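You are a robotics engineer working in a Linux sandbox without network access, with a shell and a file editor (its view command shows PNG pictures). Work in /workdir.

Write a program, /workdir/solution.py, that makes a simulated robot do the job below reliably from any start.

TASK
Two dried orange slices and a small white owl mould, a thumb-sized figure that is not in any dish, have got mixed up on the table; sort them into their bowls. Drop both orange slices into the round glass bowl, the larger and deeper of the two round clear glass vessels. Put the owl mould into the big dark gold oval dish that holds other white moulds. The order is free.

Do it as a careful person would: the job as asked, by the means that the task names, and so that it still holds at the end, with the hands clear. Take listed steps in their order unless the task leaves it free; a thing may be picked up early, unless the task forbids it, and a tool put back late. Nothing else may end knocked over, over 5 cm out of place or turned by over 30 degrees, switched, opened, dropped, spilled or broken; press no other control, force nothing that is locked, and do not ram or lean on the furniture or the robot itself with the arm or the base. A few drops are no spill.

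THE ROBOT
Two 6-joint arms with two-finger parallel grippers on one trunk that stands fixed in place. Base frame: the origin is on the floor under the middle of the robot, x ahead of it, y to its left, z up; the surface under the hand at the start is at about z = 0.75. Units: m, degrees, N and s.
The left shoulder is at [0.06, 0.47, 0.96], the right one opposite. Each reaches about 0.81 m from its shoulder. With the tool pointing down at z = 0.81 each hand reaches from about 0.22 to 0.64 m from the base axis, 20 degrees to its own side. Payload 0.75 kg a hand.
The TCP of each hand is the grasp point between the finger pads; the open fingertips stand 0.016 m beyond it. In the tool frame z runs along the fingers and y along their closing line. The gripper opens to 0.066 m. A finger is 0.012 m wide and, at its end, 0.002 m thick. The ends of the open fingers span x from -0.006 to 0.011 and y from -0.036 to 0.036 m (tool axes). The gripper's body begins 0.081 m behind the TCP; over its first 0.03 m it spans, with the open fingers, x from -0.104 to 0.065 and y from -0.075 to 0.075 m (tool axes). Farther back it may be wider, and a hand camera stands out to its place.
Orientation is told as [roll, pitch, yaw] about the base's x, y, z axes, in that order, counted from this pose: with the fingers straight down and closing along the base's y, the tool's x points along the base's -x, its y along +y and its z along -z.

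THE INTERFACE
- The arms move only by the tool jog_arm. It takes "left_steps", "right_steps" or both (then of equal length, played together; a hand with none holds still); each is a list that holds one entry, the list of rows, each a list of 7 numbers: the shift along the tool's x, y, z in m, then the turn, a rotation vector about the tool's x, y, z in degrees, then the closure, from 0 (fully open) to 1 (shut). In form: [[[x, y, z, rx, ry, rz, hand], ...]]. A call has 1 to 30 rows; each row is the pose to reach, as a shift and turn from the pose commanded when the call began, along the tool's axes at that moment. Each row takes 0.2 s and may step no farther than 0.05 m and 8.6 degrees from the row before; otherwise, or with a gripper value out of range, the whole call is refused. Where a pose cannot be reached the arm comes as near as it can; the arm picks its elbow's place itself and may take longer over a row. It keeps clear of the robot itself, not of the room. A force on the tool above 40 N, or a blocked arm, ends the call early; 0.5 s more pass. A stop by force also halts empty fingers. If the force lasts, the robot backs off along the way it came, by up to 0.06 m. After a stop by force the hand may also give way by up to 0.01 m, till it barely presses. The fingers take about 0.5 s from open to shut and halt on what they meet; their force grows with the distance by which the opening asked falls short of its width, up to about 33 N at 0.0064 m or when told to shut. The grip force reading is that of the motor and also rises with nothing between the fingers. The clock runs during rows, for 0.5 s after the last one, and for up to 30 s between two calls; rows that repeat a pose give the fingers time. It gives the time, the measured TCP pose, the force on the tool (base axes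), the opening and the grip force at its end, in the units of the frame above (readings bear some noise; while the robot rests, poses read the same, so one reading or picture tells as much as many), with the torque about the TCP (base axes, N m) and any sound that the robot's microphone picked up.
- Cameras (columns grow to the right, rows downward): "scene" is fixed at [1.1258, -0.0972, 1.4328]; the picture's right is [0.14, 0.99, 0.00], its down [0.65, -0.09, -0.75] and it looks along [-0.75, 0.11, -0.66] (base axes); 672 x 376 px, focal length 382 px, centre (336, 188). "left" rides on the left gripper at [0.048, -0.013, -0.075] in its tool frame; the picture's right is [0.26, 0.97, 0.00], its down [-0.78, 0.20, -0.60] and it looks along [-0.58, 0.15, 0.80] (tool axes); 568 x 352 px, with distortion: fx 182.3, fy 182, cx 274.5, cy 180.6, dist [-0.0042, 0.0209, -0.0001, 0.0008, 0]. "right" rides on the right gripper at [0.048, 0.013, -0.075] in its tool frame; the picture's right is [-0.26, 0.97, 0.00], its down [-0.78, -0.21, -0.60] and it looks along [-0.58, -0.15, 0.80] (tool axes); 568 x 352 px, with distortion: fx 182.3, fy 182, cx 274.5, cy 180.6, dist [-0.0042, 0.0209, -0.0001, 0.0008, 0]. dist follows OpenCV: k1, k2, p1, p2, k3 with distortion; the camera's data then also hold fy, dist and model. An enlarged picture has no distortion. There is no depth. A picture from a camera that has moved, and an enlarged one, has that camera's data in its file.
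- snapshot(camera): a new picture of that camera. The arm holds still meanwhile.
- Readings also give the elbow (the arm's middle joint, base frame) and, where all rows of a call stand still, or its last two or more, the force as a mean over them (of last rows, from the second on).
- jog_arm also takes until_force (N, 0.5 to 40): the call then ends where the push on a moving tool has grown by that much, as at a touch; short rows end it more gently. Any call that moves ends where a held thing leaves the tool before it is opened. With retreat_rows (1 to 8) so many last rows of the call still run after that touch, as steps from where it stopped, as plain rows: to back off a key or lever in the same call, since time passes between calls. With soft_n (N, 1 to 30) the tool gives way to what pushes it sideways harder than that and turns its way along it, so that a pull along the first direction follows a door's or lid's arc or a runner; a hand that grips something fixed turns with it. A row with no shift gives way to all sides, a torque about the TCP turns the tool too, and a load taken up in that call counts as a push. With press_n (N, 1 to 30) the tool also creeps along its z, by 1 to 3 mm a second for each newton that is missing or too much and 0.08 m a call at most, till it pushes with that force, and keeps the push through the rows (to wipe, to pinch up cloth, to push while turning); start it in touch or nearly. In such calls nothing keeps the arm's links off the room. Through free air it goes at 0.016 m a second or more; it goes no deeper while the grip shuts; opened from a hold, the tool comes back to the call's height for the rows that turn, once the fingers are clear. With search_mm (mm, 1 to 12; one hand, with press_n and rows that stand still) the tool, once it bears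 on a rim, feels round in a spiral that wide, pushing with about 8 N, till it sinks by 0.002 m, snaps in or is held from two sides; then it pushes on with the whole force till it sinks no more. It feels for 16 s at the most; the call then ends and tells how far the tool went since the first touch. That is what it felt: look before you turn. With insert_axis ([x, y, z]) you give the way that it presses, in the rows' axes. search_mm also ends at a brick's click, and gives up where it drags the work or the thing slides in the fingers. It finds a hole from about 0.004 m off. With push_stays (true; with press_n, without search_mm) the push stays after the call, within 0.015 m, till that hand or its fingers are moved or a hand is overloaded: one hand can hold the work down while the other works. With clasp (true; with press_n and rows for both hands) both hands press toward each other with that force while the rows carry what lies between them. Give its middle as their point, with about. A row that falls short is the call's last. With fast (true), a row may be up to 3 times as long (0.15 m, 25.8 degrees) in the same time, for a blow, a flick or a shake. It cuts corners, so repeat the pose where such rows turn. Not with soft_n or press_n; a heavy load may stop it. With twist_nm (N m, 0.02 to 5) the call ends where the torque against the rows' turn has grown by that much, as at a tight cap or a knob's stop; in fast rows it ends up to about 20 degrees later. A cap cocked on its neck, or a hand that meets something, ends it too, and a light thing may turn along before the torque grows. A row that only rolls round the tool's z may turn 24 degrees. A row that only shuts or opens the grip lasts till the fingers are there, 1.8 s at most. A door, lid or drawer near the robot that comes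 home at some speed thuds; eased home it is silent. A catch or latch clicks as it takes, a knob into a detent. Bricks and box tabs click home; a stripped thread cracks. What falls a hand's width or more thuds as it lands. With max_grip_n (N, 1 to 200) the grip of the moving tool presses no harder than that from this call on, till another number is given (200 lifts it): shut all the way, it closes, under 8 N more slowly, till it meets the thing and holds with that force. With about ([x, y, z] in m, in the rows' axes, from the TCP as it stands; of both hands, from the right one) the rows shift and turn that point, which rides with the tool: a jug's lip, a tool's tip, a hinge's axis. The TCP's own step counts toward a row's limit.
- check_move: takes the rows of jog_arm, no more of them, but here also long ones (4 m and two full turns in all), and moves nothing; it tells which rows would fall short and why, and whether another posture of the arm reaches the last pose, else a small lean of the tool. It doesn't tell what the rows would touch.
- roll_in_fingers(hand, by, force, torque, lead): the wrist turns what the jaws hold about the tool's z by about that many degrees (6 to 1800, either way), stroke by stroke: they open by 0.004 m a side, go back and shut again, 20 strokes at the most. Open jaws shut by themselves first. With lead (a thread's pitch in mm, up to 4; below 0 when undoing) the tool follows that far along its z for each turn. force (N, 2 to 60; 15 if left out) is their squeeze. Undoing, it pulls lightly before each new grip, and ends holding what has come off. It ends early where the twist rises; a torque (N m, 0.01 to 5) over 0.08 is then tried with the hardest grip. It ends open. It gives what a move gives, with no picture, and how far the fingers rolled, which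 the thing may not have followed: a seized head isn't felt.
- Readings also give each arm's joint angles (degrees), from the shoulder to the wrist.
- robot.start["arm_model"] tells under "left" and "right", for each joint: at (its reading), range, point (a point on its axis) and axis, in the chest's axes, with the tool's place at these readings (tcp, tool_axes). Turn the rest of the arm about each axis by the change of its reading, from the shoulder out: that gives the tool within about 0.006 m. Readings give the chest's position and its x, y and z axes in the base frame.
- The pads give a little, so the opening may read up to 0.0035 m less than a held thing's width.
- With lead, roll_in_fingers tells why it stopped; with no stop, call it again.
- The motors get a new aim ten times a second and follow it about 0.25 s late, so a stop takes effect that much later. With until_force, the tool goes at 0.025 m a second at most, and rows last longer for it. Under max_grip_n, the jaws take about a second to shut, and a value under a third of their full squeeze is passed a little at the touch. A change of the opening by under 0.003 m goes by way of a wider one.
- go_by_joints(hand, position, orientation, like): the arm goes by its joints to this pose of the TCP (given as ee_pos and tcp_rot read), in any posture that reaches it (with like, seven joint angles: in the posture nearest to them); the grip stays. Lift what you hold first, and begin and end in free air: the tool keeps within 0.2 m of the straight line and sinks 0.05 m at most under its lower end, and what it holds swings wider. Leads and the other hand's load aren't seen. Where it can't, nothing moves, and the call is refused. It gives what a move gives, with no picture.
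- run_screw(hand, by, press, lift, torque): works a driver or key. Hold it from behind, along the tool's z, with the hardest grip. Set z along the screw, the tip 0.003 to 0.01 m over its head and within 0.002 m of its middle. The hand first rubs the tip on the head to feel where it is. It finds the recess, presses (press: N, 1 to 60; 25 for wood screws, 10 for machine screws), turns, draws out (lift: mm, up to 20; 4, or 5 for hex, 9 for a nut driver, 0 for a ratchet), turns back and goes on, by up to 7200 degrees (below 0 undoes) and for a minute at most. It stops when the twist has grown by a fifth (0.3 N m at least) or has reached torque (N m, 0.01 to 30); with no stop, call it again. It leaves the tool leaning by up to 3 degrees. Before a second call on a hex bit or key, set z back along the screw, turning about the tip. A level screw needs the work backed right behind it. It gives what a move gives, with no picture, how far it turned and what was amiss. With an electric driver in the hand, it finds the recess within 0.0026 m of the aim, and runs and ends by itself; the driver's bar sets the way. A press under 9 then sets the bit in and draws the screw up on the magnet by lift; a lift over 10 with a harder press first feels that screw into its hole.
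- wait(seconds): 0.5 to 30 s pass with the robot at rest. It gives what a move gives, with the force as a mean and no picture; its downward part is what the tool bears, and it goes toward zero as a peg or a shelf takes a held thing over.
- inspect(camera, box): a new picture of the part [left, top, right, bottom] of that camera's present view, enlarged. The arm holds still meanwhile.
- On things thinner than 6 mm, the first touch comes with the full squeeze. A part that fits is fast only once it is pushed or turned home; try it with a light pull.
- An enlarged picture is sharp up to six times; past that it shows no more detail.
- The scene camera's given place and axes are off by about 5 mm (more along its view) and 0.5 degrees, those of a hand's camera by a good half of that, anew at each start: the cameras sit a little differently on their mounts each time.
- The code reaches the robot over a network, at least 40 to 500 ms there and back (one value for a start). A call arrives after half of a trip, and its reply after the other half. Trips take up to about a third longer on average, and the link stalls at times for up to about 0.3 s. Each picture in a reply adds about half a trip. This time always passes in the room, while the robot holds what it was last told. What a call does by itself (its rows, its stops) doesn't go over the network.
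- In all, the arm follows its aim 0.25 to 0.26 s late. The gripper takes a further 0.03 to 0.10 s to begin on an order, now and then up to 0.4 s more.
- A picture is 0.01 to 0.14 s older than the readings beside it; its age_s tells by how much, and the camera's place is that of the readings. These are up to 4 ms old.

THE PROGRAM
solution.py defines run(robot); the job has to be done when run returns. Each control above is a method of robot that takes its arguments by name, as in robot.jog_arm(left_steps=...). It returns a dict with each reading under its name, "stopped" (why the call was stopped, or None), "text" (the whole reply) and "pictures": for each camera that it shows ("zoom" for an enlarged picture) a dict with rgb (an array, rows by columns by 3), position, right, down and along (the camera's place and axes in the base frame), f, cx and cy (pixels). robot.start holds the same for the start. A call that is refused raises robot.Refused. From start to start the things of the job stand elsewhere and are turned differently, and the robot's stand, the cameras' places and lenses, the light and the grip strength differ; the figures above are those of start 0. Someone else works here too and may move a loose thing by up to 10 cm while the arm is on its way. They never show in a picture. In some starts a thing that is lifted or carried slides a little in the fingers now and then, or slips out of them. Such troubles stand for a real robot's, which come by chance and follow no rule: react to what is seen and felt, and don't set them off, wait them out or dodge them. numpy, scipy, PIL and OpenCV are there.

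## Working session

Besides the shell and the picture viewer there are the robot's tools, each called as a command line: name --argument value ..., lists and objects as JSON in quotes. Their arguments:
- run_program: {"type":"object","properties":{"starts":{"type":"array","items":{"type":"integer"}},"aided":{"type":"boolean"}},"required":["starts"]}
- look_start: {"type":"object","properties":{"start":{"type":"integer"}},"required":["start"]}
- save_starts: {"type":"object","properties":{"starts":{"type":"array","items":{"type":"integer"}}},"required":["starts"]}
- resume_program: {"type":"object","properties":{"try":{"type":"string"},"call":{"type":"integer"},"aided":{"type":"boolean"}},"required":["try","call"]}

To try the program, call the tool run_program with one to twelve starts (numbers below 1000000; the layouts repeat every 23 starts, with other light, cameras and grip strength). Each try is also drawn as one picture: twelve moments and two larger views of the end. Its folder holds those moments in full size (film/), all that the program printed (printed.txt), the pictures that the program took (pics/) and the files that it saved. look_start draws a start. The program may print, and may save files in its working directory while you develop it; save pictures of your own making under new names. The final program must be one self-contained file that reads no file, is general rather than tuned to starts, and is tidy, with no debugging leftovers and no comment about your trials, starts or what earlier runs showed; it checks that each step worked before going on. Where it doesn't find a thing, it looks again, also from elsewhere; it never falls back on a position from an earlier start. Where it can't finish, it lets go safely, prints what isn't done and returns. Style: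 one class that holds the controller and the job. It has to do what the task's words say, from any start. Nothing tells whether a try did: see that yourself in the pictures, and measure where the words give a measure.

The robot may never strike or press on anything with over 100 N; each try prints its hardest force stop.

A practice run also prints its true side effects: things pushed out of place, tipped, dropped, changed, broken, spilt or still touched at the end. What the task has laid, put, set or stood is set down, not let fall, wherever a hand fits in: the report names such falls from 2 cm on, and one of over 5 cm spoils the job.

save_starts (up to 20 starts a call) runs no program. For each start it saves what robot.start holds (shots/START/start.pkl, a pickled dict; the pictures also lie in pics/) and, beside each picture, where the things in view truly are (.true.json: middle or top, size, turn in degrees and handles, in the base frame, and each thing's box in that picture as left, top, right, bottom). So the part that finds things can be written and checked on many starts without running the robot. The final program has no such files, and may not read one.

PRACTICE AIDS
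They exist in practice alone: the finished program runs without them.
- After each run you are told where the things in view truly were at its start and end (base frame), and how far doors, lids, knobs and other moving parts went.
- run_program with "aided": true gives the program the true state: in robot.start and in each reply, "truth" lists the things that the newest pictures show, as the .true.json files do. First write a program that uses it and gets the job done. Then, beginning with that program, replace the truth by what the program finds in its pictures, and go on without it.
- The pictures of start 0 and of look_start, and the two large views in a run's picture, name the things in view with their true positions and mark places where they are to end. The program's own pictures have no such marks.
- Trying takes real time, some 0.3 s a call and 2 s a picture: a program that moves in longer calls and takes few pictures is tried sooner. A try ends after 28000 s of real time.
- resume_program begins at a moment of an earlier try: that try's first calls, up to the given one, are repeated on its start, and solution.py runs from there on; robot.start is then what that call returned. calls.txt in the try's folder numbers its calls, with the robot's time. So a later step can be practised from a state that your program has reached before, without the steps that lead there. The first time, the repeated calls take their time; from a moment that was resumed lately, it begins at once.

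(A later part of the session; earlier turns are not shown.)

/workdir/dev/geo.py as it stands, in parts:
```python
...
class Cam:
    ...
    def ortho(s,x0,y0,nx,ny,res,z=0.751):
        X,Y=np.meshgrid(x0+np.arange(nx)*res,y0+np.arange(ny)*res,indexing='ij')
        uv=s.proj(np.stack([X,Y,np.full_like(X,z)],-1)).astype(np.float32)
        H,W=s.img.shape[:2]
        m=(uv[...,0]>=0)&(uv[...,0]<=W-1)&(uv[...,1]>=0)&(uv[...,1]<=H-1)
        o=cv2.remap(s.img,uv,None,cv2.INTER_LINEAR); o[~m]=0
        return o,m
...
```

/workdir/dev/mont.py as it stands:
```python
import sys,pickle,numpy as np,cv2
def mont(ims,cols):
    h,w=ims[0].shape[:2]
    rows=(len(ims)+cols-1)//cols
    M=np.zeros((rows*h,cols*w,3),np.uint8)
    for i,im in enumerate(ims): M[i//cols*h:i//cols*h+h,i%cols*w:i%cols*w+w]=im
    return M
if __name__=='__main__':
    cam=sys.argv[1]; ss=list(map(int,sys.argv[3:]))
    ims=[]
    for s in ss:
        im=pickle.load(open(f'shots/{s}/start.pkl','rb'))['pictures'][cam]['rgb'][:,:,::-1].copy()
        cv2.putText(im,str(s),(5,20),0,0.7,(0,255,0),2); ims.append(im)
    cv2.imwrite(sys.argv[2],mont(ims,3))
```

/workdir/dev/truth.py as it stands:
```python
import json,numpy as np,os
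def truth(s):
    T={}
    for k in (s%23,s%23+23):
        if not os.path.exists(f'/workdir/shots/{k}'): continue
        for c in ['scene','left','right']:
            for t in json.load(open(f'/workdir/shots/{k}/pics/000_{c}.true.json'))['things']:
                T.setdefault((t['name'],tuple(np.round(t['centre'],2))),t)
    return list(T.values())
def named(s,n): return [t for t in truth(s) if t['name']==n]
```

run_program --starts '[0,1,2,3,4,5,6,7,8,9,10,11]' --aided true

```text
start 0: the program ran to its end; ended at 31 s after 28 calls; force stops 0; side effects: none; picture: runs/007_start0/film.png
truly, at the start (base frame, m): owl mould middle [0.305, 0.016, 0.779], turned -7.0 degrees; oval dish middle [0.667, 0.134, 0.77], turned -100.0 degrees; dried orange slice middle [0.385, 0.033, 0.753], turned -4.0 degrees; round glass bowl middle [0.523, -0.226, 0.787], turned 76.0 degrees; dried orange slice middle [0.334, -0.043, 0.753], turned 176.0 degrees; tealight glass middle [0.503, -0.34, 0.764], turned -90.0 degrees; taper candle middle [0.663, -0.103, 0.962], turned -90.0 degrees; pipette middle [0.444, -0.088, 0.758], turned 33.0 degrees; paper cup middle [0.492, 0.089, 0.796], turned 108.0 degrees; fragrance bottle cap middle [0.517, 0.154, 0.806], turned -98.0 degrees; wooden wick holder middle [0.448, -0.065, 0.752], turned 38.0 degrees; place mat middle [0.427, -0.051, 0.751], turned -90.0 degrees; square glass middle [0.46, 0.0, 0.78], turned -93.0 degrees; fragrance bottle middle [0.517, 0.154, 0.78], turned -98.0 degrees; candlestick middle [0.663, -0.103, 0.818], turned -60.0 degrees; paper towel middle [0.371, 0.344, 0.751], its own corners [[0.262, 0.233, 0.754], [0.478, 0.231, 0.753], [0.48, 0.456, 0.757], [0.264, 0.458, 0.754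]], 100% lying open
truly, at the end (base frame, m): owl mould middle [0.305, 0.016, 0.779], turned -7.0 degrees; oval dish middle [0.667, 0.134, 0.77], turned -100.0 degrees; dried orange slice middle [0.385, 0.033, 0.753], turned -4.0 degrees; round glass bowl middle [0.523, -0.226, 0.787], turned 76.0 degrees; dried orange slice middle [0.334, -0.043, 0.753], turned 176.0 degrees; paper towel middle [0.371, 0.344, 0.751], its own corners [[0.262, 0.233, 0.754], [0.478, 0.231, 0.753], [0.48, 0.456, 0.757], [0.264, 0.458, 0.754]], 100% lying open; paper towel middle [0.381, 0.355, 0.75], its own corners [[0.321, 0.212, 0.75], [0.527, 0.302, 0.75], [0.441, 0.499, 0.752], [0.235, 0.409, 0.748]], 100% lying open; pipette middle [0.444, -0.088, 0.758], turned 33.0 degrees

start 1: the program ran to its end; ended at 29 s after 31 calls; force stops 0; side effects: none; picture: runs/007_start1/film.png
truly, at the start (base frame, m): owl mould middle [0.32, 0.044, 0.779], turned -65.0 degrees; oval dish middle [0.589, 0.283, 0.77], turned -55.0 degrees; dried orange slice middle [0.461, -0.041, 0.753], turned -137.0 degrees; round glass bowl middle [0.611, -0.209, 0.787], turned 141.0 degrees; dried orange slice middle [0.385, -0.028, 0.753], turned 78.0 degrees; fragrance bottle cap middle [0.469, 0.191, 0.806], turned -53.0 degrees; paper cup middle [0.497, 0.128, 0.796], turned 153.0 degrees; fragrance bottle middle [0.469, 0.191, 0.78], turned -53.0 degrees; paper towel middle [0.231, 0.223, 0.751], its own corners [[0.233, 0.068, 0.754], [0.387, 0.219, 0.753], [0.229, 0.378, 0.757], [0.075, 0.228, 0.754]], 100% lying open; paper towel middle [0.23, 0.238, 0.75], its own corners [[0.289, 0.094, 0.75], [0.371, 0.303, 0.75], [0.171, 0.382, 0.752], [0.089, 0.173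, 0.748]], 100% lying open; square glass middle [0.537, 0.042, 0.78], turned -48.0 degrees; place mat middle [0.55, -0.017, 0.751], turned -45.0 degrees; pipette middle [0.588, -0.031, 0.758], turned 78.0 degrees; long candle wick middle [0.6, 0.082, 0.757], turned -40.0 degrees; wooden wick holder middle [0.575, -0.012, 0.752], turned 83.0 degrees; leaf mould middle [0.631, 0.228, 0.755], turned -5.0 degrees
truly, at the end (base frame, m): owl mould middle [0.32, 0.044, 0.779], turned -65.0 degrees; oval dish middle [0.589, 0.283, 0.77], turned -55.0 degrees; dried orange slice middle [0.461, -0.041, 0.753], turned -137.0 degrees; round glass bowl middle [0.611, -0.209, 0.787], turned 141.0 degrees; dried orange slice middle [0.385, -0.028, 0.753], turned 78.0 degrees; paper towel middle [0.23, 0.238, 0.75], its own corners [[0.289, 0.094, 0.75], [0.371, 0.303, 0.75], [0.171, 0.382, 0.752], [0.089, 0.173, 0.748]], 100% lying open; paper towel middle [0.231, 0.223, 0.751], its own corners [[0.233, 0.068, 0.754], [0.387, 0.219, 0.753], [0.229, 0.378, 0.757], [0.075, 0.228, 0.754]], 100% lying open; place mat middle [0.001, 0.494, 0.751], turned -45.0 degrees; fragrance bottle cap middle [0.469, 0.191, 0.806], turned -53.0 degrees; fragrance bottle middle [0.469, 0.191, 0.78], turned -53.0 degrees; chocolate bar mould middle [0.346, 0.499, 0.753], turned -25.0 degrees

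start 2: the program ran to its end; ended at 29 s after 26 calls; force stops 0; side effects: none; picture: runs/007_start2/film.png
truly, at the start (base frame, m): owl mould middle [0.244, 0.052, 0.779], turned 97.0 degrees; oval dish middle [0.617, 0.084, 0.77], turned -100.0 degrees; dried orange slice middle [0.246, -0.074, 0.753], turned 67.0 degrees; round glass bowl middle [0.458, -0.274, 0.787], turned -1.0 degrees; dried orange slice middle [0.249, -0.145, 0.753], turned -19.0 degrees; fragrance bottle cap middle [0.467, 0.104, 0.806], turned -98.0 degrees; paper cup middle [0.442, 0.039, 0.796], turned 108.0 degrees; fragrance bottle middle [0.467, 0.104, 0.78], turned -98.0 degrees; taper candle middle [0.613, -0.153, 0.962], turned -90.0 degrees; square glass middle [0.41, -0.05, 0.78], turned -93.0 degrees; paper towel middle [0.321, 0.294, 0.751], its own corners [[0.212, 0.183, 0.754], [0.428, 0.181, 0.753], [0.43, 0.406, 0.757], [0.214, 0.408, 0.754]], 100% lying open; paper towel middle [0.331, 0.305, 0.75], its own corners [[0.271, 0.162, 0.75], [0.477, 0.252, 0.75], [0.391, 0.449, 0.752], [0.185, 0.359, 0.748]], 100% lying open; tealight glass middle [0.453, -0.39, 0.764], turned -90.0 degrees; long candle wick middle [0.482, -0.066, 0.757], turned -85.0 degrees; place mat middle [0.377, -0.101, 0.751], turned -90.0 degrees; pipette middle [0.394, -0.138, 0.758], turned 33.0 degrees
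truly, at the end (base frame, m): owl mould middle [0.244, 0.052, 0.779], turned 97.0 degrees; oval dish middle [0.617, 0.084, 0.77], turned -100.0 degrees; dried orange slice middle [0.246, -0.074, 0.753], turned 67.0 degrees; round glass bowl middle [0.458, -0.274, 0.787], turned -1.0 degrees; dried orange slice middle [0.249, -0.145, 0.753], turned -19.0 degrees; paper towel middle [0.321, 0.294, 0.751], its own corners [[0.212, 0.183, 0.754], [0.428, 0.181, 0.753], [0.43, 0.406, 0.757], [0.214, 0.408, 0.754]], 100% lying open; paper towel middle [0.331, 0.305, 0.75], its own corners [[0.271, 0.162, 0.75], [0.477, 0.252, 0.75], [0.391, 0.449, 0.752], [0.185, 0.359, 0.748]], 100% lying open; pipette middle [0.394, -0.138, 0.758], turned 33.0 degrees; place mat middle [0.377, -0.101, 0.751], turned -90.0 degrees; wooden wick holder middle [0.398, -0.115, 0.752], turned 38.0 degrees; fragrance bottle cap middle [0.467, 0.104, 0.806], turned -98.0 degrees; square glass middle [0.41, -0.05, 0.78], turned -93.0 degrees

start 3: the program ran to its end; ended at 31 s after 26 calls; force stops 0; side effects: none; picture: runs/007_start3/film.png
truly, at the start (base frame, m): owl mould middle [0.368, 0.112, 0.779], turned 96.0 degrees; oval dish middle [0.667, 0.184, 0.77], turned -100.0 degrees; dried orange slice middle [0.313, -0.047, 0.753], turned 62.0 degrees; round glass bowl middle [0.345, -0.172, 0.787], turned 160.0 degrees; dried orange slice middle [0.331, 0.024, 0.753], turned -132.0 degrees; paper cup middle [0.492, 0.139, 0.796], turned 108.0 degrees; square glass middle [0.46, 0.05, 0.78], turned -93.0 degrees; fragrance bottle cap middle [0.517, 0.204, 0.806], turned -98.0 degrees; pipette middle [0.444, -0.038, 0.758], turned 33.0 degrees; fragrance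 bottle middle [0.517, 0.204, 0.78], turned -98.0 degrees; place mat middle [0.427, -0.001, 0.751], turned -90.0 degrees; wooden wick holder middle [0.448, -0.015, 0.752], turned 38.0 degrees; taper candle middle [0.663, -0.053, 0.962], turned -90.0 degrees; long candle wick middle [0.532, 0.034, 0.757], turned -85.0 degrees; paper towel middle [0.371, 0.394, 0.751], its own corners [[0.262, 0.283, 0.754], [0.478, 0.281, 0.753], [0.48, 0.505, 0.757], [0.264, 0.508, 0.754]], 100% lying open; tealight glass middle [0.503, -0.29, 0.764], turned -90.0 degrees
truly, at the end (base frame, m): owl mould middle [0.368, 0.112, 0.779], turned 96.0 degrees; oval dish middle [0.667, 0.184, 0.77], turned -100.0 degrees; dried orange slice middle [0.313, -0.047, 0.753], turned 62.0 degrees; round glass bowl middle [0.345, -0.172, 0.787], turned 160.0 degrees; dried orange slice middle [0.331, 0.024, 0.753], turned -132.0 degrees; paper towel middle [0.371, 0.394, 0.751], its own corners [[0.262, 0.283, 0.754], [0.478, 0.281, 0.753], [0.48, 0.505, 0.757], [0.264, 0.508, 0.754]], 100% lying open; paper towel middle [0.381, 0.405, 0.75], its own corners [[0.321, 0.262, 0.75], [0.527, 0.352, 0.75], [0.441, 0.549, 0.752], [0.235, 0.459, 0.748]], 100% lying open

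start 4: the program ran to its end; ended at 29 s after 31 calls; force stops 0; side effects: none; picture: runs/007_start4/film.png
truly, at the start (base frame, m): owl mould middle [0.221, 0.149, 0.779], turned -122.0 degrees; oval dish middle [0.567, 0.134, 0.77], turned -100.0 degrees; dried orange slice middle [0.292, 0.024, 0.753], turned 173.0 degrees; round glass bowl middle [0.276, -0.228, 0.787], turned -83.0 degrees; dried orange slice middle [0.23, -0.133, 0.753], turned -99.0 degrees; paper cup middle [0.392, 0.089, 0.796], turned 108.0 degrees; fragrance bottle cap middle [0.417, 0.154, 0.806], turned -98.0 degrees; taper candle middle [0.563, -0.103, 0.962], turned -90.0 degrees; fragrance bottle middle [0.417, 0.154, 0.78], turned -98.0 degrees; square glass middle [0.359, 0.0, 0.78], turned -93.0 degrees; pipette middle [0.344, -0.088, 0.758], turned 33.0 degrees; long candle wick middle [0.432, -0.016, 0.757], turned -85.0 degrees; wooden wick holder middle [0.348, -0.065, 0.752], turned 38.0 degrees; place mat middle [0.327, -0.051, 0.751], turned -90.0 degrees; leaf mould middle [0.558, 0.065, 0.755], turned -50.0 degrees; candlestick middle [0.563, -0.103, 0.818], turned -60.0 degrees
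truly, at the end (base frame, m): owl mould middle [0.221, 0.149, 0.779], turned -122.0 degrees; oval dish middle [0.567, 0.134, 0.77], turned -100.0 degrees; dried orange slice middle [0.292, 0.024, 0.753], turned 173.0 degrees; round glass bowl middle [0.276, -0.228, 0.787], turned -83.0 degrees; dried orange slice middle [0.23, -0.133, 0.753], turned -99.0 degrees; paper towel middle [0.271, 0.344, 0.751], its own corners [[0.162, 0.233, 0.754], [0.378, 0.231, 0.753], [0.38, 0.455, 0.757], [0.164, 0.458, 0.754]], 100% lying open; paper towel middle [0.281, 0.355, 0.75], its own corners [[0.221, 0.212, 0.75], [0.427, 0.302, 0.75], [0.341, 0.499, 0.752], [0.135, 0.409, 0.748]], 100% lying open; pipette middle [0.344, -0.088, 0.758], turned 33.0 degrees; fragrance bottle cap middle [0.417, 0.154, 0.806], turned -98.0 degrees; paper cup middle [0.392, 0.089, 0.796], turned 108.0 degrees; fragrance bottle middle [0.417, 0.154, 0.78], turned -98.0 degrees; tealight glass middle [0.403, -0.34, 0.764], turned -90.0 degrees; place mat middle [0.327, -0.051, 0.751], turned -90.0 degrees; wooden wick holder middle [0.348, -0.065, 0.752], turned 38.0 degrees; square glass middle [0.359, 0.0, 0.78], turned -93.0 degrees

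start 5: the program ran to its end; ended at 32 s after 26 calls; force stops 0; side effects: none; picture: runs/007_start5/film.png
truly, at the start (base frame, m): owl mould middle [0.261, 0.166, 0.779], turned 139.0 degrees; oval dish middle [0.617, 0.184, 0.77], turned -100.0 degrees; dried orange slice middle [0.324, 0.087, 0.753], turned -24.0 degrees; round glass bowl middle [0.297, -0.165, 0.787], turned 3.0 degrees; dried orange slice middle [0.282, -0.072, 0.753], turned 24.0 degrees; pipette middle [0.394, -0.038, 0.758], turned 33.0 degrees; paper cup middle [0.442, 0.139, 0.796], turned 108.0 degrees; fragrance bottle cap middle [0.467, 0.204, 0.806], turned -98.0 degrees; place mat middle [0.377, -0.001, 0.751], turned -90.0 degrees; wooden wick holder middle [0.398, -0.015, 0.752], turned 38.0 degrees; taper candle middle [0.613, -0.053, 0.962], turned -90.0 degrees; square glass middle [0.409, 0.05, 0.78], turned -93.0 degrees; fragrance bottle middle [0.467, 0.204, 0.78], turned -98.0 degrees; tealight glass middle [0.453, -0.29, 0.764], turned -90.0 degrees; paper towel middle [0.321, 0.394, 0.751], its own corners [[0.212, 0.283, 0.754], [0.428, 0.281, 0.753], [0.43, 0.506, 0.757], [0.214, 0.508, 0.754]], 100% lying open; long candle wick middle [0.482, 0.034, 0.757], turned -85.0 degrees
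truly, at the end (base frame, m): owl mould middle [0.261, 0.166, 0.779], turned 139.0 degrees; oval dish middle [0.617, 0.184, 0.77], turned -100.0 degrees; dried orange slice middle [0.324, 0.087, 0.753], turned -24.0 degrees; round glass bowl middle [0.297, -0.165, 0.787], turned 3.0 degrees; dried orange slice middle [0.282, -0.072, 0.753], turned 24.0 degrees; paper towel middle [0.321, 0.394, 0.751], its own corners [[0.212, 0.283, 0.754], [0.428, 0.281, 0.753], [0.43, 0.506, 0.757], [0.214, 0.508, 0.754]], 100% lying open; paper towel middle [0.331, 0.405, 0.75], its own corners [[0.271, 0.262, 0.75], [0.477, 0.352, 0.75], [0.391, 0.549, 0.752], [0.185, 0.459, 0.748]], 100% lying open; paper cup middle [0.442, 0.139, 0.796], turned 108.0 degrees; fragrance bottle cap middle [0.467, 0.204, 0.806], turned -98.0 degrees; pipette middle [0.394, -0.038, 0.758], turned 33.0 degrees; tealight glass middle [0.453, -0.29, 0.764], turned -90.0 degrees; fragrance bottle middle [0.467, 0.204, 0.78], turned -98.0 degrees; square glass middle [0.409, 0.05, 0.78], turned -93.0 degrees

start 6: the program ran to its end; ended at 38 s after 31 calls; force stops 0; side effects: none; picture: runs/007_start6/film.png
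truly, at the start (base frame, m): owl mould middle [0.401, 0.205, 0.779], turned 150.0 degrees; oval dish middle [0.667, 0.184, 0.77], turned -100.0 degrees; dried orange slice middle [0.323, 0.07, 0.753], turned 162.0 degrees; round glass bowl middle [0.404, -0.178, 0.787], turned -53.0 degrees; dried orange slice middle [0.307, -0.075, 0.753], turned 7.0 degrees; pipette middle [0.444, -0.038, 0.758], turned 33.0 degrees; place mat middle [0.427, -0.001, 0.751], turned -90.0 degrees; wooden wick holder middle [0.448, -0.015, 0.752], turned 38.0 degrees; paper cup middle [0.492, 0.139, 0.796], turned 108.0 degrees; square glass middle [0.46, 0.05, 0.78], turned -93.0 degrees; fragrance bottle cap middle [0.517, 0.204, 0.806], turned -98.0 degrees; taper candle middle [0.663, -0.053, 0.962], turned -90.0 degrees; fragrance bottle middle [0.517, 0.204, 0.78], turned -98.0 degrees; long candle wick middle [0.532, 0.034, 0.757], turned -85.0 degrees; tealight glass middle [0.503, -0.29, 0.764], turned -90.0 degrees; paper towel middle [0.371, 0.394, 0.751], its own corners [[0.262, 0.283, 0.754], [0.478, 0.281, 0.753], [0.48, 0.505, 0.757], [0.264, 0.508, 0.754]], 100% lying open
truly, at the end (base frame, m): owl mould middle [0.401, 0.205, 0.779], turned 150.0 degrees; oval dish middle [0.667, 0.184, 0.77], turned -100.0 degrees; dried orange slice middle [0.323, 0.07, 0.753], turned 162.0 degrees; round glass bowl middle [0.404, -0.178, 0.787], turned -53.0 degrees; dried orange slice middle [0.307, -0.075, 0.753], turned 7.0 degrees; paper towel middle [0.371, 0.394, 0.751], its own corners [[0.262, 0.283, 0.754], [0.478, 0.281, 0.753], [0.48, 0.505, 0.757], [0.264, 0.508, 0.754]], 100% lying open; paper towel middle [0.381, 0.405, 0.75], its own corners [[0.321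, 0.262, 0.75], [0.527, 0.352, 0.75], [0.441, 0.549, 0.752], [0.235, 0.459, 0.748]], 100% lying open

start 7: the program ran to its end; ended at 31 s after 28 calls; force stops 0; side effects: none; picture: runs/007_start7/film.png
truly, at the start (base frame, m): owl mould middle [0.397, 0.167, 0.779], turned 157.0 degrees; oval dish middle [0.667, 0.184, 0.77], turned -100.0 degrees; dried orange slice middle [0.303, 0.203, 0.753], turned 26.0 degrees; round glass bowl middle [0.342, -0.161, 0.787], turned 177.0 degrees; dried orange slice middle [0.299, -0.048, 0.753], turned -105.0 degrees; pipette middle [0.444, -0.038, 0.758], turned 33.0 degrees; place mat middle [0.427, -0.001, 0.751], turned -90.0 degrees; wooden wick holder middle [0.448, -0.015, 0.752], turned 38.0 degrees; square glass middle [0.46, 0.05, 0.78], turned -93.0 degrees; fragrance bottle cap middle [0.517, 0.204, 0.806], turned -98.0 degrees; paper cup middle [0.492, 0.139, 0.796], turned 108.0 degrees; fragrance bottle middle [0.517, 0.204, 0.78], turned -98.0 degrees; taper candle middle [0.663, -0.053, 0.962], turned -90.0 degrees; paper towel middle [0.371, 0.394, 0.751], its own corners [[0.262, 0.283, 0.754], [0.478, 0.281, 0.753], [0.48, 0.505, 0.757], [0.264, 0.508, 0.754]], 100% lying open; paper towel middle [0.381, 0.405, 0.75], its own corners [[0.321, 0.262, 0.75], [0.527, 0.352, 0.75], [0.441, 0.549, 0.752], [0.235, 0.459, 0.748]], 100% lying open; long candle wick middle [0.532, 0.034, 0.757], turned -85.0 degrees
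truly, at the end (base frame, m): owl mould middle [0.397, 0.167, 0.779], turned 157.0 degrees; oval dish middle [0.667, 0.184, 0.77], turned -100.0 degrees; dried orange slice middle [0.303, 0.203, 0.753], turned 26.0 degrees; round glass bowl middle [0.342, -0.161, 0.787], turned 177.0 degrees; dried orange slice middle [0.299, -0.048, 0.753], turned -105.0 degrees; paper towel middle [0.371, 0.394, 0.751], its own corners [[0.262, 0.283, 0.754], [0.478, 0.281, 0.753], [0.48, 0.505, 0.757], [0.264, 0.508, 0.754]], 100% lying open; paper towel middle [0.381, 0.405, 0.75], its own corners [[0.321, 0.262, 0.75], [0.527, 0.352, 0.75], [0.441, 0.549, 0.752], [0.235, 0.459, 0.748]], 100% lying open

start 8: the program ran to its end; ended at 38 s after 26 calls; force stops 0; side effects: none; picture: runs/007_start8/film.png
truly, at the start (base frame, m): owl mould middle [0.517, 0.24, 0.778], turned -58.0 degrees; oval dish middle [0.717, 0.184, 0.77], turned -100.0 degrees; dried orange slice middle [0.457, 0.184, 0.753], turned 27.0 degrees; round glass bowl middle [0.408, -0.156, 0.787], turned 78.0 degrees; dried orange slice middle [0.359, -0.049, 0.753], turned 170.0 degrees; pipette middle [0.494, -0.038, 0.758], turned 33.0 degrees; place mat middle [0.477, -0.001, 0.751], turned -90.0 degrees; wooden wick holder middle [0.498, -0.015, 0.752], turned 38.0 degrees; square glass middle [0.51, 0.05, 0.78], turned -93.0 degrees; tealight glass middle [0.553, -0.29, 0.764], turned -90.0 degrees; paper cup middle [0.542, 0.139, 0.796], turned 108.0 degrees; taper candle middle [0.713, -0.053, 0.962], turned -90.0 degrees; long candle wick middle [0.582, 0.034, 0.757], turned -85.0 degrees; fragrance bottle cap middle [0.567, 0.204, 0.806], turned -98.0 degrees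; fragrance bottle middle [0.567, 0.204, 0.78], turned -98.0 degrees; paper towel middle [0.421, 0.394, 0.751], its own corners [[0.312, 0.283, 0.754], [0.528, 0.281, 0.753], [0.53, 0.505, 0.757], [0.314, 0.508, 0.754]], 100% lying open
truly, at the end (base frame, m): owl mould middle [0.517, 0.24, 0.778], turned -58.0 degrees; oval dish middle [0.717, 0.184, 0.77], turned -100.0 degrees; dried orange slice middle [0.457, 0.184, 0.753], turned 27.0 degrees; round glass bowl middle [0.408, -0.156, 0.787], turned 78.0 degrees; dried orange slice middle [0.359, -0.049, 0.753], turned 170.0 degrees

start 9: the program ran to its end; ended at 29 s after 28 calls; force stops 0; side effects: none; picture: runs/007_start9/film.png
truly, at the start (base frame, m): owl mould middle [0.405, 0.134, 0.779], turned 97.0 degrees; oval dish middle [0.667, 0.134, 0.77], turned -100.0 degrees; dried orange slice middle [0.403, 0.07, 0.753], turned 11.0 degrees; round glass bowl middle [0.523, -0.234, 0.787], turned -163.0 degrees; dried orange slice middle [0.342, -0.21, 0.753], turned 58.0 degrees; pipette middle [0.444, -0.088, 0.758], turned 33.0 degrees; paper cup middle [0.492, 0.089, 0.796], turned 108.0 degrees; place mat middle [0.427, -0.051, 0.751], turned -90.0 degrees; wooden wick holder middle [0.448, -0.065, 0.752], turned 38.0 degrees; fragrance bottle cap middle [0.517, 0.154, 0.806], turned -98.0 degrees; square glass middle [0.46, 0.0, 0.78], turned -93.0 degrees; taper candle middle [0.663, -0.103, 0.962], turned -90.0 degrees; fragrance bottle middle [0.517, 0.154, 0.78], turned -98.0 degrees; tealight glass middle [0.503, -0.34, 0.764], turned -90.0 degrees; paper towel middle [0.371, 0.344, 0.751], its own corners [[0.262, 0.233, 0.754], [0.478, 0.231, 0.753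], [0.48, 0.455, 0.757], [0.264, 0.458, 0.754]], 100% lying open; paper towel middle [0.381, 0.355, 0.75], its own corners [[0.321, 0.212, 0.75], [0.527, 0.302, 0.75], [0.441, 0.499, 0.752], [0.235, 0.409, 0.748]], 100% lying open
truly, at the end (base frame, m): owl mould middle [0.405, 0.134, 0.779], turned 97.0 degrees; oval dish middle [0.667, 0.134, 0.77], turned -100.0 degrees; dried orange slice middle [0.403, 0.07, 0.753], turned 11.0 degrees; round glass bowl middle [0.523, -0.234, 0.787], turned -163.0 degrees; dried orange slice middle [0.342, -0.21, 0.753], turned 58.0 degrees; paper towel middle [0.371, 0.344, 0.751], its own corners [[0.262, 0.233, 0.754], [0.478, 0.231, 0.753], [0.48, 0.455, 0.757], [0.264, 0.458, 0.754]], 100% lying open; paper towel middle [0.381, 0.355, 0.75], its own corners [[0.321, 0.212, 0.75], [0.527, 0.302, 0.75], [0.441, 0.499, 0.752], [0.235, 0.409, 0.748]], 100% lying open; pipette middle [0.444, -0.088, 0.758], turned 33.0 degrees

start 10: the program ran to its end; ended at 40 s after 26 calls; force stops 0; side effects: none; picture: runs/007_start10/film.png
truly, at the start (base frame, m): owl mould middle [0.337, 0.134, 0.779], turned -120.0 degrees; oval dish middle [0.667, 0.134, 0.77], turned -100.0 degrees; dried orange slice middle [0.332, 0.029, 0.753], turned 62.0 degrees; round glass bowl middle [0.388, -0.332, 0.786], turned -80.0 degrees; dried orange slice middle [0.337, -0.149, 0.753], turned 3.0 degrees; paper cup middle [0.492, 0.089, 0.796], turned 108.0 degrees; fragrance bottle cap middle [0.517, 0.154, 0.806], turned -98.0 degrees; square glass middle [0.46, 0.001, 0.78], turned -93.0 degrees; fragrance bottle middle [0.517, 0.154, 0.78], turned -98.0 degrees; pipette middle [0.444, -0.088, 0.758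], turned 33.0 degrees; place mat middle [0.427, -0.051, 0.751], turned -90.0 degrees; taper candle middle [0.663, -0.103, 0.962], turned -90.0 degrees; wooden wick holder middle [0.448, -0.065, 0.752], turned 38.0 degrees; paper towel middle [0.371, 0.344, 0.751], its own corners [[0.262, 0.233, 0.754], [0.478, 0.231, 0.753], [0.48, 0.456, 0.757], [0.264, 0.458, 0.754]], 100% lying open; tealight glass middle [0.503, -0.34, 0.764], turned -90.0 degrees; long candle wick middle [0.532, -0.016, 0.757], turned -85.0 degrees
truly, at the end (base frame, m): owl mould middle [0.337, 0.134, 0.779], turned -120.0 degrees; oval dish middle [0.667, 0.134, 0.77], turned -100.0 degrees; dried orange slice middle [0.332, 0.029, 0.753], turned 62.0 degrees; round glass bowl middle [0.388, -0.332, 0.786], turned -80.0 degrees; dried orange slice middle [0.337, -0.149, 0.753], turned 3.0 degrees; paper towel middle [0.371, 0.344, 0.751], its own corners [[0.262, 0.233, 0.754], [0.478, 0.231, 0.753], [0.48, 0.456, 0.757], [0.264, 0.458, 0.754]], 100% lying open; paper towel middle [0.381, 0.355, 0.75], its own corners [[0.321, 0.212, 0.75], [0.527, 0.302, 0.75], [0.441, 0.499, 0.752], [0.235, 0.409, 0.748]], 100% lying open; pipette middle [0.444, -0.088, 0.758], turned 33.0 degrees

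start 11: the program ran to its end; ended at 30 s after 26 calls; force stops 0; side effects: none; picture: runs/007_start11/film.png
truly, at the start (base frame, m): owl mould middle [0.409, 0.164, 0.779], turned -179.0 degrees; oval dish middle [0.617, 0.134, 0.77], turned -100.0 degrees; dried orange slice middle [0.264, 0.022, 0.753], turned -66.0 degrees; round glass bowl middle [0.324, -0.204, 0.787], turned -104.0 degrees; dried orange slice middle [0.268, -0.095, 0.753], turned -25.0 degrees; paper cup middle [0.442, 0.089, 0.796], turned 108.0 degrees; fragrance bottle cap middle [0.467, 0.154, 0.806], turned -98.0 degrees; fragrance bottle middle [0.467, 0.154, 0.78], turned -98.0 degrees; square glass middle [0.41, 0.001, 0.78], turned -93.0 degrees; pipette middle [0.394, -0.088, 0.758], turned 33.0 degrees; place mat middle [0.377, -0.051, 0.751], turned -90.0 degrees; long candle wick middle [0.482, -0.016, 0.757], turned -85.0 degrees; wooden wick holder middle [0.398, -0.065, 0.752], turned 38.0 degrees; taper candle middle [0.613, -0.103, 0.962], turned -90.0 degrees; paper towel middle [0.321, 0.344, 0.751], its own corners [[0.212, 0.233, 0.754], [0.428, 0.231, 0.753], [0.43, 0.456, 0.757], [0.214, 0.458, 0.754]], 100% lying open; paper towel middle [0.331, 0.355, 0.75], its own corners [[0.271, 0.212, 0.75], [0.477, 0.302, 0.75], [0.391, 0.499, 0.752], [0.185, 0.409, 0.748]], 100% lying open
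truly, at the end (base frame, m): owl mould middle [0.409, 0.164, 0.779], turned -179.0 degrees; oval dish middle [0.617, 0.134, 0.77], turned -100.0 degrees; dried orange slice middle [0.264, 0.022, 0.753], turned -66.0 degrees; round glass bowl middle [0.324, -0.204, 0.787], turned -104.0 degrees; dried orange slice middle [0.268, -0.095, 0.753], turned -25.0 degrees; paper towel middle [0.321, 0.344, 0.751], its own corners [[0.212, 0.233, 0.754], [0.428, 0.231, 0.753], [0.43, 0.456, 0.757], [0.214, 0.458, 0.754]], 100% lying open; paper towel middle [0.331, 0.355, 0.75], its own corners [[0.271, 0.212, 0.75], [0.477, 0.302, 0.75], [0.391, 0.499, 0.752], [0.185, 0.409, 0.748]], 100% lying open; pipette middle [0.394, -0.088, 0.758], turned 33.0 degrees; fragrance bottle cap middle [0.467, 0.154, 0.806], turned -98.0 degrees; paper cup middle [0.442, 0.089, 0.796], turned 108.0 degrees; place mat middle [0.377, -0.051, 0.751], turned -90.0 degrees; wooden wick holder middle [0.398, -0.065, 0.752], turned 38.0 degrees; tealight glass middle [0.453, -0.34, 0.764], turned -90.0 degrees; fragrance bottle middle [0.467, 0.154, 0.78], turned -98.0 degrees
```

```bash
cd /workdir; python3 - <<'E'
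import sys; sys.path.insert(0,'dev')
from geo import *
from truth import *
from mont import mont
ims=[]
for s in (0,3,8,11):
    L=pickle.load(open(f'runs/007_start{s}/log.pkl','rb'))
    for t in named(s,'dried orange slice'):
        n=0
        for e in L:
            if e['tag'] in('tile','view'):
                c=Cam(e['pic']); p=t['centre']
                o,m=c.ortho(p[0]-0.04,p[1]-0.04,200,200,0.0004,0.755)
                if m.all() and (o.max(2)<30).mean()<0.1 and n<4: ims.append(o); n+=1
        ims+=[o*0]*(4-n)
cv2.imwrite('dev/a.png',mont(ims,8)[:,:,::-1])
L=pickle.load(open(f'runs/007_start9/log.pkl','rb'))
cv2.imwrite('dev/b.png',mont([e['pic']['rgb'] for e in L if e['tag']=='view'],3)[:,:,::-1])
E
```

```text
(no output)
```

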